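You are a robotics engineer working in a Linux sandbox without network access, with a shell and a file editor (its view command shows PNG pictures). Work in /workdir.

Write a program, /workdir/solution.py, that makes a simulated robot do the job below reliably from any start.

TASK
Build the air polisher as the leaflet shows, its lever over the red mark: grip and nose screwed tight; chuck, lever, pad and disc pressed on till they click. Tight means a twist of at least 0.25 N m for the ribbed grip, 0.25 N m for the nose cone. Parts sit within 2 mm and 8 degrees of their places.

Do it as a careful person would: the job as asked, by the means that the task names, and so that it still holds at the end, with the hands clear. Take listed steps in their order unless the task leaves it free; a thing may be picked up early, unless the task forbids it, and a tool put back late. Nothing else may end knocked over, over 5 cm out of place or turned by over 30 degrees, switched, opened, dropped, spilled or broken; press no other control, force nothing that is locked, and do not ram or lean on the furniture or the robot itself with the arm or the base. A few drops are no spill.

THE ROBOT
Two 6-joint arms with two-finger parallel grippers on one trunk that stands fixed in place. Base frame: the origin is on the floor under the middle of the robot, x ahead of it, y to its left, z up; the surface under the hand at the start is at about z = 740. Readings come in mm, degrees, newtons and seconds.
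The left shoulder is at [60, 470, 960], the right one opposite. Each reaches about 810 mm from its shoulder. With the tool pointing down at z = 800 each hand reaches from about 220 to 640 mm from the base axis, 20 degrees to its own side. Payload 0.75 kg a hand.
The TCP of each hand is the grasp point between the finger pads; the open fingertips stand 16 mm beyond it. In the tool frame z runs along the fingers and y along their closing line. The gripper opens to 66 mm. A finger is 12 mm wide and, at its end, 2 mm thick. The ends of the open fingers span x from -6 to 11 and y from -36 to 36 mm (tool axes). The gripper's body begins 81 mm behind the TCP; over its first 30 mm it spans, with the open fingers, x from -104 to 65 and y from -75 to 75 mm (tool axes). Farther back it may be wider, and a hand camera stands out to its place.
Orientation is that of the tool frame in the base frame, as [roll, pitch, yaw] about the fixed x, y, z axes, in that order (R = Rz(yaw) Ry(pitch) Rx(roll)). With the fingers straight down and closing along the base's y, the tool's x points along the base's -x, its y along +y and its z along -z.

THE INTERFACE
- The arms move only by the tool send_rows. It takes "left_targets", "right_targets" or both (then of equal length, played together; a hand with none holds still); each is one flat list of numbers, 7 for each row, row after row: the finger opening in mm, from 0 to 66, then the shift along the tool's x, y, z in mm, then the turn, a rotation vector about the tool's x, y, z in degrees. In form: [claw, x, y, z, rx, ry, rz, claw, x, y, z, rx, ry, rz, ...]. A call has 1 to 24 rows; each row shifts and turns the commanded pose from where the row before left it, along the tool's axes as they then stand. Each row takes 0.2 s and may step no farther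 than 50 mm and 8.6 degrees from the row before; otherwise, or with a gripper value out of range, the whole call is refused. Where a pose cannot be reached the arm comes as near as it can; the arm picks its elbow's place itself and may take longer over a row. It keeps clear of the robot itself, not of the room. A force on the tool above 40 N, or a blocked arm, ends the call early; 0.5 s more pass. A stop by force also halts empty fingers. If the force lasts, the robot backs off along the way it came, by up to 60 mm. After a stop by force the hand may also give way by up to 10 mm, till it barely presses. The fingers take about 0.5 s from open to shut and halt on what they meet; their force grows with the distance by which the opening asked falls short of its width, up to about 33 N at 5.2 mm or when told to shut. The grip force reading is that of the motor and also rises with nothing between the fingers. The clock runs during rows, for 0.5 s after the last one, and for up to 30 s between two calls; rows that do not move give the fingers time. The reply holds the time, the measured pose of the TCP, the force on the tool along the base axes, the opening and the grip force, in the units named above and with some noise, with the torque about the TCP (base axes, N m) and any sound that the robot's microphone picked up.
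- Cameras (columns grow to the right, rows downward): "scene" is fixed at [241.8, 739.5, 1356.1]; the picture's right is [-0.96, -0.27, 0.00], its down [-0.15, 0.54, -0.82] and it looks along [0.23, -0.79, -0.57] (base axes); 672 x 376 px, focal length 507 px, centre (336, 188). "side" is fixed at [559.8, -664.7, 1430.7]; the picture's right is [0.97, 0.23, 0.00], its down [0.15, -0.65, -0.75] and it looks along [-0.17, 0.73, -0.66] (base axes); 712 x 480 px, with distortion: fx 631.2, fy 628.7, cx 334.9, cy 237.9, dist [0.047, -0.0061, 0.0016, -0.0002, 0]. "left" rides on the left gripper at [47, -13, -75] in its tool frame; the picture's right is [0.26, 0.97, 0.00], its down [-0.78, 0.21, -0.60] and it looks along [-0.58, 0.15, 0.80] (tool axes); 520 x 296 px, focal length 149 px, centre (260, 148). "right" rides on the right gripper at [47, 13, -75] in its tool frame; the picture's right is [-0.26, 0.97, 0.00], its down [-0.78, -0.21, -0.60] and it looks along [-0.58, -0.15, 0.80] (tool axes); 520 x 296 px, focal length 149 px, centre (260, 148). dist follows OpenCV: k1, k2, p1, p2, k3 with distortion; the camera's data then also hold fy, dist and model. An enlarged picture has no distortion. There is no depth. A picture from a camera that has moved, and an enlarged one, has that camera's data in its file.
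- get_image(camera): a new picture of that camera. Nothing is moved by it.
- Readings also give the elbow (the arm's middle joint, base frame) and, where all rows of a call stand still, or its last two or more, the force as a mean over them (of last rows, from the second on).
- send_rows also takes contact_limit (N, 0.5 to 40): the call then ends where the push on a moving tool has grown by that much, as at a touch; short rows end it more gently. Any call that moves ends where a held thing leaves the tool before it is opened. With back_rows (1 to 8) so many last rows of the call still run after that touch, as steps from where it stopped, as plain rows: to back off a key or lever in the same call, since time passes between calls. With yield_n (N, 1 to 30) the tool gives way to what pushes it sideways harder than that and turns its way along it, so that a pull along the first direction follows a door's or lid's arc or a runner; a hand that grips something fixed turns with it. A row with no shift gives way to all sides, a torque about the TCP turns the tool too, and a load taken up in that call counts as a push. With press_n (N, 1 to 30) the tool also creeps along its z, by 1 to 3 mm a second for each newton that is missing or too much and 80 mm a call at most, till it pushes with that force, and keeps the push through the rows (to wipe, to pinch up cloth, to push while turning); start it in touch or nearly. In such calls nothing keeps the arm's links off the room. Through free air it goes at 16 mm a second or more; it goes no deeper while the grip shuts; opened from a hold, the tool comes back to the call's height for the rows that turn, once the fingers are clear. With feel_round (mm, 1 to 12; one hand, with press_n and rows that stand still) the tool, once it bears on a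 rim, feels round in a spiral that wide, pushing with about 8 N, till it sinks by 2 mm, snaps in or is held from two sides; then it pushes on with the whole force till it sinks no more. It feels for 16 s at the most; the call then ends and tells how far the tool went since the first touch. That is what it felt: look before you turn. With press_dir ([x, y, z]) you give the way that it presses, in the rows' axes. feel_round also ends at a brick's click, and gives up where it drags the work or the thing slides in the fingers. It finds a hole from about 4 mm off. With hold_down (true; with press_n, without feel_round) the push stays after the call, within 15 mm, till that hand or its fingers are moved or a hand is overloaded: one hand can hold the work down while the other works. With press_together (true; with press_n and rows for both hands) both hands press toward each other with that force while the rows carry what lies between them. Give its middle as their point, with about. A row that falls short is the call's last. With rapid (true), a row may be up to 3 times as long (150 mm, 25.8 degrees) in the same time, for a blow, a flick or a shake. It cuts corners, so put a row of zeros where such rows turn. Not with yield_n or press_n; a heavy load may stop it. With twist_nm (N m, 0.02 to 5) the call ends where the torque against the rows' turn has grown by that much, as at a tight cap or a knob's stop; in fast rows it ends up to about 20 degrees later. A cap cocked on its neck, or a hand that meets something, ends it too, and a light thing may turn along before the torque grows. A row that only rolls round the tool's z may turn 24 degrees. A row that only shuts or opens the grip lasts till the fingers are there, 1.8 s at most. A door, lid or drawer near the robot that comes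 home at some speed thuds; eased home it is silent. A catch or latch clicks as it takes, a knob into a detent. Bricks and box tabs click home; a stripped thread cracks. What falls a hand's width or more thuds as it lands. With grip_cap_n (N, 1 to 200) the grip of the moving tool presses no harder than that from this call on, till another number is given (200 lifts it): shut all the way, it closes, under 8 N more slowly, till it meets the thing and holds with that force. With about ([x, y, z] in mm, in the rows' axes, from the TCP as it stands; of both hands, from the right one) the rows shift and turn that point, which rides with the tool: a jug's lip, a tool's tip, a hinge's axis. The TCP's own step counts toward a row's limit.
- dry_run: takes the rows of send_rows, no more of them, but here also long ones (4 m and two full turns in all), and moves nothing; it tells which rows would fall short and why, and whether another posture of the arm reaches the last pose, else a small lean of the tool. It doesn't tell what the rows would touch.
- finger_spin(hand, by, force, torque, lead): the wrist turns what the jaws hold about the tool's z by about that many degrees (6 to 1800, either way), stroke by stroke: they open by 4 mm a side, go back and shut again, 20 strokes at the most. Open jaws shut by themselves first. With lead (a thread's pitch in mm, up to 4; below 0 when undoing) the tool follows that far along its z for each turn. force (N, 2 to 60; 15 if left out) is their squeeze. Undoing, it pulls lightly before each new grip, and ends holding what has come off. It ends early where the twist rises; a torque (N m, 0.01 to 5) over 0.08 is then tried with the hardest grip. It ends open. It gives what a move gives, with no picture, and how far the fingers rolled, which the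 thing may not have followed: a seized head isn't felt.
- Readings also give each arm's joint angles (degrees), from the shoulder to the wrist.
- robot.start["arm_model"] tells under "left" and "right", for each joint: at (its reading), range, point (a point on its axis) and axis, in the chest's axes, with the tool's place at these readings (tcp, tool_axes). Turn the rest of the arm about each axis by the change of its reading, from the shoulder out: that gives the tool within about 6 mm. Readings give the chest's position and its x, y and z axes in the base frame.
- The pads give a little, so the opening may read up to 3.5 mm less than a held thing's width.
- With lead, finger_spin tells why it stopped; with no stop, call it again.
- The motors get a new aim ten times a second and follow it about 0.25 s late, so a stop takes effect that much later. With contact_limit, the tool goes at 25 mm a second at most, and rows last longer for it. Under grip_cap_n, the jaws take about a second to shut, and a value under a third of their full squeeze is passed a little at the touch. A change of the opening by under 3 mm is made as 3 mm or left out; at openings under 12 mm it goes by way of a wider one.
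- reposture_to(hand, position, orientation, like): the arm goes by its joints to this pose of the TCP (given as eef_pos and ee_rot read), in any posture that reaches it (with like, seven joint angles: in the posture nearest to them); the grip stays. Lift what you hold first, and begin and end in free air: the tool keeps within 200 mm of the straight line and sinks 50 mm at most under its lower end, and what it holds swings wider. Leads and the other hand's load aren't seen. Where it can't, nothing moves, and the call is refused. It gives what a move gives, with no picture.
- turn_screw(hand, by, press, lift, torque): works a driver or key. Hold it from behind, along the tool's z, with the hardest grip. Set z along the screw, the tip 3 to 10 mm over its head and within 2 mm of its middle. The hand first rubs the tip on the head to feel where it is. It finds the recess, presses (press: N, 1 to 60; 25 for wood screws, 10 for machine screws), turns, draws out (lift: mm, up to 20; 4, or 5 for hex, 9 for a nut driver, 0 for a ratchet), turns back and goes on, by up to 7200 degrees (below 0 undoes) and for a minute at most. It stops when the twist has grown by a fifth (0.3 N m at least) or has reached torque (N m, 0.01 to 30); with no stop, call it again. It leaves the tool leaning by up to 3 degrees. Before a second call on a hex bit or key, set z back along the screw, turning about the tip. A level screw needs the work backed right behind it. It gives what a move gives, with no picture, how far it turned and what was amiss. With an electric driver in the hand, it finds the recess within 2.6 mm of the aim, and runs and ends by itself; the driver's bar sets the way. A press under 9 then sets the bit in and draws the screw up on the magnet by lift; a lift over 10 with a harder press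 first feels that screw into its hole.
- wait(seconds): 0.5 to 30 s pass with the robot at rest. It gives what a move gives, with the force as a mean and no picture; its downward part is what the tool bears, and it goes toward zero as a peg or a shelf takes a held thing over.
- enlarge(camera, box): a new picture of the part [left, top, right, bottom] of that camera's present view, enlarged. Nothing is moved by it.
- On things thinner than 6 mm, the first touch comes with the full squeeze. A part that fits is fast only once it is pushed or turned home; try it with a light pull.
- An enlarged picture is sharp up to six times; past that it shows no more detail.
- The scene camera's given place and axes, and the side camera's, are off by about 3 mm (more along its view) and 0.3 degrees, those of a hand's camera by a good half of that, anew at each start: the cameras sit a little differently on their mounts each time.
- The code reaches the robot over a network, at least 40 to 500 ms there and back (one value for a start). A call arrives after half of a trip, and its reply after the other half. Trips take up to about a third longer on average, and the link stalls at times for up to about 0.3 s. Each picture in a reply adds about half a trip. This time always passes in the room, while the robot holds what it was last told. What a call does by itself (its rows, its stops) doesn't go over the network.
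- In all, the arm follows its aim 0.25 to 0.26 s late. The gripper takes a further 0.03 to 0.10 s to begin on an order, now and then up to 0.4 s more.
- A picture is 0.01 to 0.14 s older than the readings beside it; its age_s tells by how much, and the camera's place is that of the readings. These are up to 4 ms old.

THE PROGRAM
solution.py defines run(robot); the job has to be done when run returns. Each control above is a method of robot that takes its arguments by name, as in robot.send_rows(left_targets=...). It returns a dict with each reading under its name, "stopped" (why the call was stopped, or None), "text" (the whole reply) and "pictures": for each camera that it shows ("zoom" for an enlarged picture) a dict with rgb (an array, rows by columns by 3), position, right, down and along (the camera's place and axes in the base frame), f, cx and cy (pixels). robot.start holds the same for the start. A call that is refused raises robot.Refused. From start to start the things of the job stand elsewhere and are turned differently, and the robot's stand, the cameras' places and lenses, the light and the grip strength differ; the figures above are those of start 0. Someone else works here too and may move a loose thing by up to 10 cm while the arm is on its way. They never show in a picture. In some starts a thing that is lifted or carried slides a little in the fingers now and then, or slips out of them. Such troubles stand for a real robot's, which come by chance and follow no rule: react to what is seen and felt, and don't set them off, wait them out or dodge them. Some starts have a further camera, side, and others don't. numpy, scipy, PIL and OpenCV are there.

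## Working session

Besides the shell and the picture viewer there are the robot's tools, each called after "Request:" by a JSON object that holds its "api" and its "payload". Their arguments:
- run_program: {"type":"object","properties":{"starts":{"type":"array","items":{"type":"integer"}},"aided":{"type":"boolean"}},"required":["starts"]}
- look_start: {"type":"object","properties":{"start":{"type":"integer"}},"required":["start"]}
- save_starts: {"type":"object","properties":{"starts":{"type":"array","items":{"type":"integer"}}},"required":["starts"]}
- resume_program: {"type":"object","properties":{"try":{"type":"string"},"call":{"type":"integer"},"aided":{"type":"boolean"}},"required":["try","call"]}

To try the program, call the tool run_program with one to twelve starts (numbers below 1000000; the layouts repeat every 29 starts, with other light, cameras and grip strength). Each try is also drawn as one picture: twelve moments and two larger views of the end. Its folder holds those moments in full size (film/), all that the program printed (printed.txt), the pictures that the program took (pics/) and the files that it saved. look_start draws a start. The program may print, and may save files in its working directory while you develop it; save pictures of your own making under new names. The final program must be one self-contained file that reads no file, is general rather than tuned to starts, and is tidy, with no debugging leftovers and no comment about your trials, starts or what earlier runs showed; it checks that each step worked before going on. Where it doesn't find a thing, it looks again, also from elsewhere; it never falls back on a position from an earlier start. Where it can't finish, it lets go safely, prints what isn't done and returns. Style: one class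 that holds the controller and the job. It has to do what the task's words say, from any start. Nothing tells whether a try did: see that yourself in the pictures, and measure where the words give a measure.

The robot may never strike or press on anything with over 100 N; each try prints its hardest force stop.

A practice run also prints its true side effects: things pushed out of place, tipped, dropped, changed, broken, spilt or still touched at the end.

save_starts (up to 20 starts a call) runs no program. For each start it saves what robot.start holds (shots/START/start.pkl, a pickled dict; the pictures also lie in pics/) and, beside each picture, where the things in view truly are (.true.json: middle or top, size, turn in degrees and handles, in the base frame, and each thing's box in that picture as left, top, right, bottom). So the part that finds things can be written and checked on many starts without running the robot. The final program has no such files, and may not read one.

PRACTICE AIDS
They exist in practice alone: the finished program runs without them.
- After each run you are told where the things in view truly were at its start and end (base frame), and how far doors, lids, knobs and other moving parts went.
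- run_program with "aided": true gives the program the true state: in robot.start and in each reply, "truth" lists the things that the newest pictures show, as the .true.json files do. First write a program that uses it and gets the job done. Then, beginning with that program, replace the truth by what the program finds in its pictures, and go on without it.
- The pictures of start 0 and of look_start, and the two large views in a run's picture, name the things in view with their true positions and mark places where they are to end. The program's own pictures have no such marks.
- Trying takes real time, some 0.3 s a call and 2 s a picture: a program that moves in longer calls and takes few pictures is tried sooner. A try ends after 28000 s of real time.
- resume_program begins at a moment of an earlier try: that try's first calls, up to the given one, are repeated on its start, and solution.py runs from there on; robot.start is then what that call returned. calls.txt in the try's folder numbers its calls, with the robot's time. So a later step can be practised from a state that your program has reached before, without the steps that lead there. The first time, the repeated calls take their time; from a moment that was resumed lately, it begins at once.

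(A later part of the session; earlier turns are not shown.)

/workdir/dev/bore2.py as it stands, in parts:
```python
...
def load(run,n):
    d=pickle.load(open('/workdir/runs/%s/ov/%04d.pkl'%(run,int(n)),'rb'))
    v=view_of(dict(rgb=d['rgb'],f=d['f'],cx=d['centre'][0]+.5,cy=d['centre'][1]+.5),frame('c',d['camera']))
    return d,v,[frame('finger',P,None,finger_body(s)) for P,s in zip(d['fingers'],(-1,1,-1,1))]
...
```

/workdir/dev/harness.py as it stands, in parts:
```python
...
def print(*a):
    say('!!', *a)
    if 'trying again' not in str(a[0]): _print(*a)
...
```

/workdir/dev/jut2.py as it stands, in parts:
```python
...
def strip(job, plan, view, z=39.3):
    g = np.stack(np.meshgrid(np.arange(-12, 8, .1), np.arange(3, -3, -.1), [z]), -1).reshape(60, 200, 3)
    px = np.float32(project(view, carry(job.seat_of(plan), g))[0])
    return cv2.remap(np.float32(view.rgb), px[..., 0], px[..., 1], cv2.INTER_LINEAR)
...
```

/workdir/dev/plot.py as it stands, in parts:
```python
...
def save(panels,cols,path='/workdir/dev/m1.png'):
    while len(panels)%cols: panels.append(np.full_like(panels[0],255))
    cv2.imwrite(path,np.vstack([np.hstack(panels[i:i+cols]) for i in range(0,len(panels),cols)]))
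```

View /workdir/dev/lever_check.png

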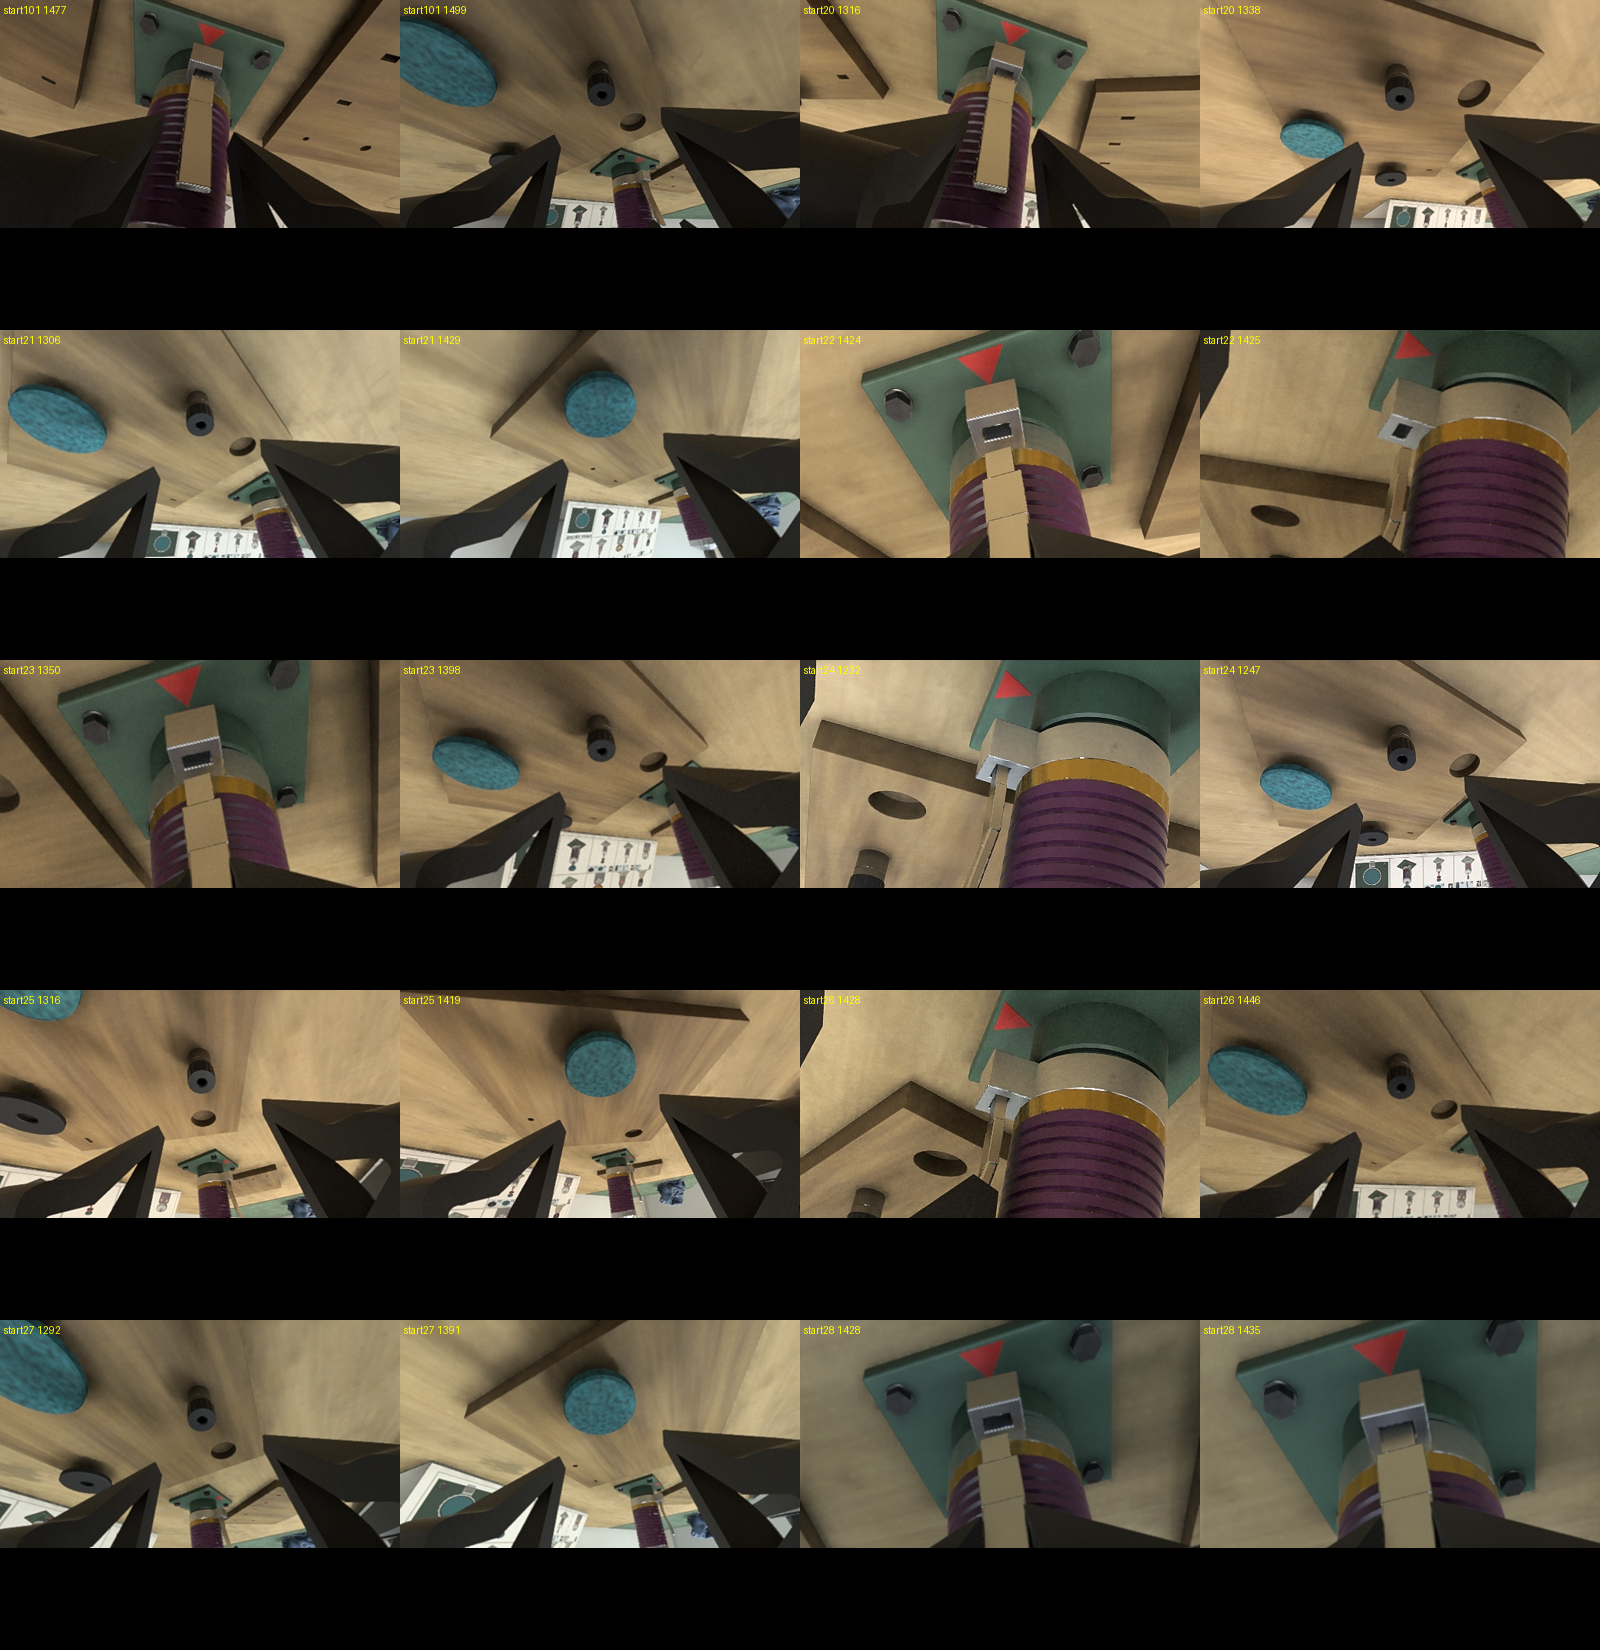

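```bash
cd /workdir; sed -n '/    def snap/,/    def turn_rotor/p' solution.py | head -60; cat > dev/lever_check2.py <<'E'
import glob, json, os, numpy as np
from PIL import Image, ImageDraw
tiles=[]
for d in sorted(glob.glob('runs/047_start*')):
    fs=sorted(glob.glob(d+'/pics/*_zoom.json'), key=lambda f:int(os.path.basename(f).split('_')[0]))
    def cam(f):
        j=json.load(open(f)); im=Image.open(f[:-4]+'png'); return j,im
    A=np.zeros((3,3)); b=np.zeros(3)
    for f in fs[-8:]:
        j,im=cam(f); w,h=im.size
        r=np.array(j['right'])*(w/2-j['cx'])/j['f']+np.array(j['down'])*(h/2-j['cy'])/j['f']+np.array(j['along']); r/=np.linalg.norm(r)
        P=np.eye(3)-np.outer(r,r); A+=P; b+=P@np.array(j['position'])
    c=np.linalg.solve(A,b)
    good=[]
    for f in fs[-130:]:
        j,im=cam(f); w,h=im.size
        q=np.array([c[0]-42,c[1],820])-j['position']; z=q@j['along']
        u,v=j['cx']+j['f']*(q@j['right'])/z, j['cy']+j['f']*(q@j['down'])/z
        if z>0 and 0.15*w<u<0.85*w and 0<v<h and j['f']/z>1.6: good.append(f)
    print(d, [os.path.basename(g)[:4].strip('_') for g in good[-8:]])
    for f in good[-2:]:
        im=Image.open(f[:-4]+'png').convert('RGB'); im.thumbnail((400,230))
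        t=Image.new('RGB',(400,230)); t.paste(im,(0,0)); ImageDraw.Draw(t).text((4,4),d[9:]+' '+os.path.basename(f)[:-10],fill=(255,255,0)); tiles.append(t)
M=Image.new('RGB',(1600,230*((len(tiles)+3)//4)))
for i,t in enumerate(tiles): M.paste(t,(400*(i%4),230*(i//4)))
M.save('dev/lever_check2.png')
E
python3 dev/lever_check2.py
```

```text
    def snap(self, arm, plan):
        """Presses the held part home: in the jaws as far as their friction allows, then from above."""
        part = arm.held
        self.press(arm, part.local[:3, 3], 0 if plan.squeeze else 18)
        seated = self.release(arm, plan)
        for _ in range(3):
            if seated and not self.clicked:
                self.press_on_top(arm, plan)
                self.loosen(part, spread((0.5, 0.5, 1.0), 1.0))
                self.unsettle()
                self.observe(arm, carry(world(part), plan.pressed[0]), 80)
                seated = self.is_seated(plan)
        return self.clicked

    # ------------------------------------------------------------ turning

    def swing(self, arm, centre, angle):
        """Turns the tool about an upright axis."""
        start, count = shifted(world(arm.tool), -centre), int(abs(angle) / (4 * DEG)) + 1
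        self.trace(arm, [pose(centre, yaw=angle * (k + 1) / count) @ start for k in range(count)], free=False)

    def stroke_of(self, arm, plan, lean):
        """The azimuths between which the jaws can well be swung round a part in its seat."""
        centre = carry(self.seat_of(plan), plan.held_at)
        ends = []
        for way in (1, -1):
            azimuth = self.bearing(arm, centre)
            for _ in range(10):
                axes = leaning(azimuth + way * 5 * DEG, lean)
                if self.strain(arm, pose(centre - axes @ plan.spot, axes)) > 3:
                    break
                azimuth += way * 5 * DEG
            ends.append(azimuth)
        return ends

    def wind(self, arm, plan, azimuth, lean, lift, pace, **options):
        """Swings the jaws round a part to an azimuth, lift mm higher than they would hold it in its seat."""
        start, centre = azimuth_of(world(arm.tool)), carry(self.seat_of(plan), plan.held_at + UP * lift)
        turns = [leaning(each, lean) for each in np.linspace(start, azimuth, int(abs(azimuth - start) / pace) + 2)[1:]]
        self.trace(arm, [pose(centre - axes @ plan.spot, axes) for axes in turns], **options)
        return start - azimuth_of(world(arm.tool))

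    def twist_on(self, arm, plan):
        """The torque in N m that the hand reads about the axis of the assembly."""
        lever = (world(arm.tool)[:3, 3] - self.seat_of(plan)[:3, 3]) / 1000
        return self.reply[arm.hand + "_moment"][2] + np.cross(lever, self.reply[arm.hand + "_wrist_force"])[2]

    def lift_of(self, plan):
        return (inverse(self.seat_of(plan)) @ world(self.things[plan.name]))[2, 3]

    def see_lift(self, arm, plan):
        """Looks how high a part stands that is being screwed on; it may have dropped onto its thread."""
        part = self.things[plan.name]
        self.unsettle()
        views = self.both_look(arm, carry(world(part), plan.held_at - UP * 10), 110)
        guesses = [shifted(world(part), -UP * drop) for drop in np.arange(0, max(self.lift_of(plan) - 2, 1), 3)]
        for view in views:
            self.fit(view, self.stack(part if len(guesses) > 1 else None))
        if len(guesses) > 1 and self.pick_guess(views, part, guesses, spread((0.4, 0.4, 1.2), 0.6), seek=True).score < SEEN:
            raise RuntimeError(f"the {plan.name} is not to be seen")
runs/047_start101 ['1453', '1454', '1465', '1466', '1475', '1477', '1494', '1495']
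runs/047_start20 ['1292', '1293', '1305', '1306', '1314', '1316', '1334', '1335']
runs/047_start21 ['1278', '1279', '1282', '1283', '1288', '1289', '1301', '1302']
runs/047_start22 ['1421', '1422', '1424', '1425', '1431', '1432', '1443', '1444']
runs/047_start23 ['1351', '1358', '1359', '1371', '1372', '1380', '1381', '1392']
runs/047_start24 ['1208', '1209', '1224', '1225', '1231', '1232', '1242', '1243']
runs/047_start25 ['1286', '1287', '1289', '1290', '1297', '1298', '1310', '1311']
runs/047_start26 ['1416', '1417', '1419', '1420', '1427', '1428', '1440', '1441']
runs/047_start27 ['1249', '1250', '1261', '1262', '1269', '1271', '1288', '1289']
runs/047_start28 ['1366', '1424', '1425', '1428', '1429', '1435', '1436', '1447']
```

View /workdir/dev/lever_check2.png

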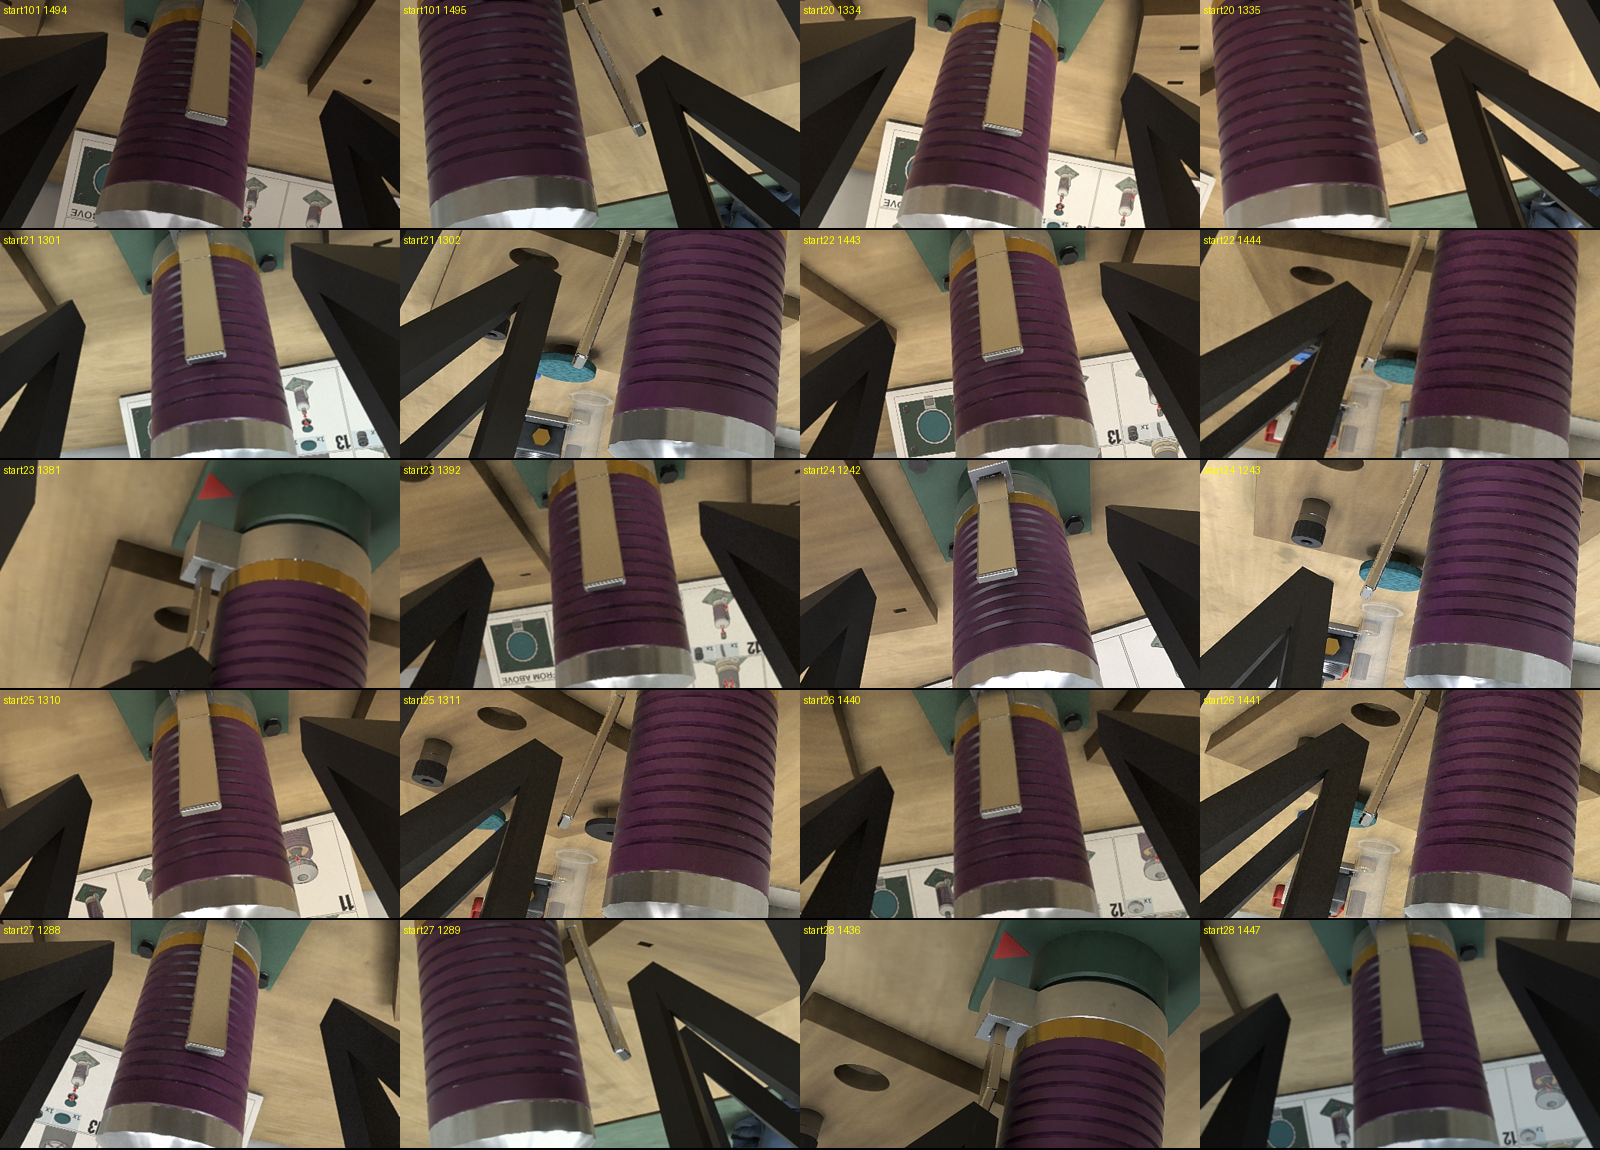

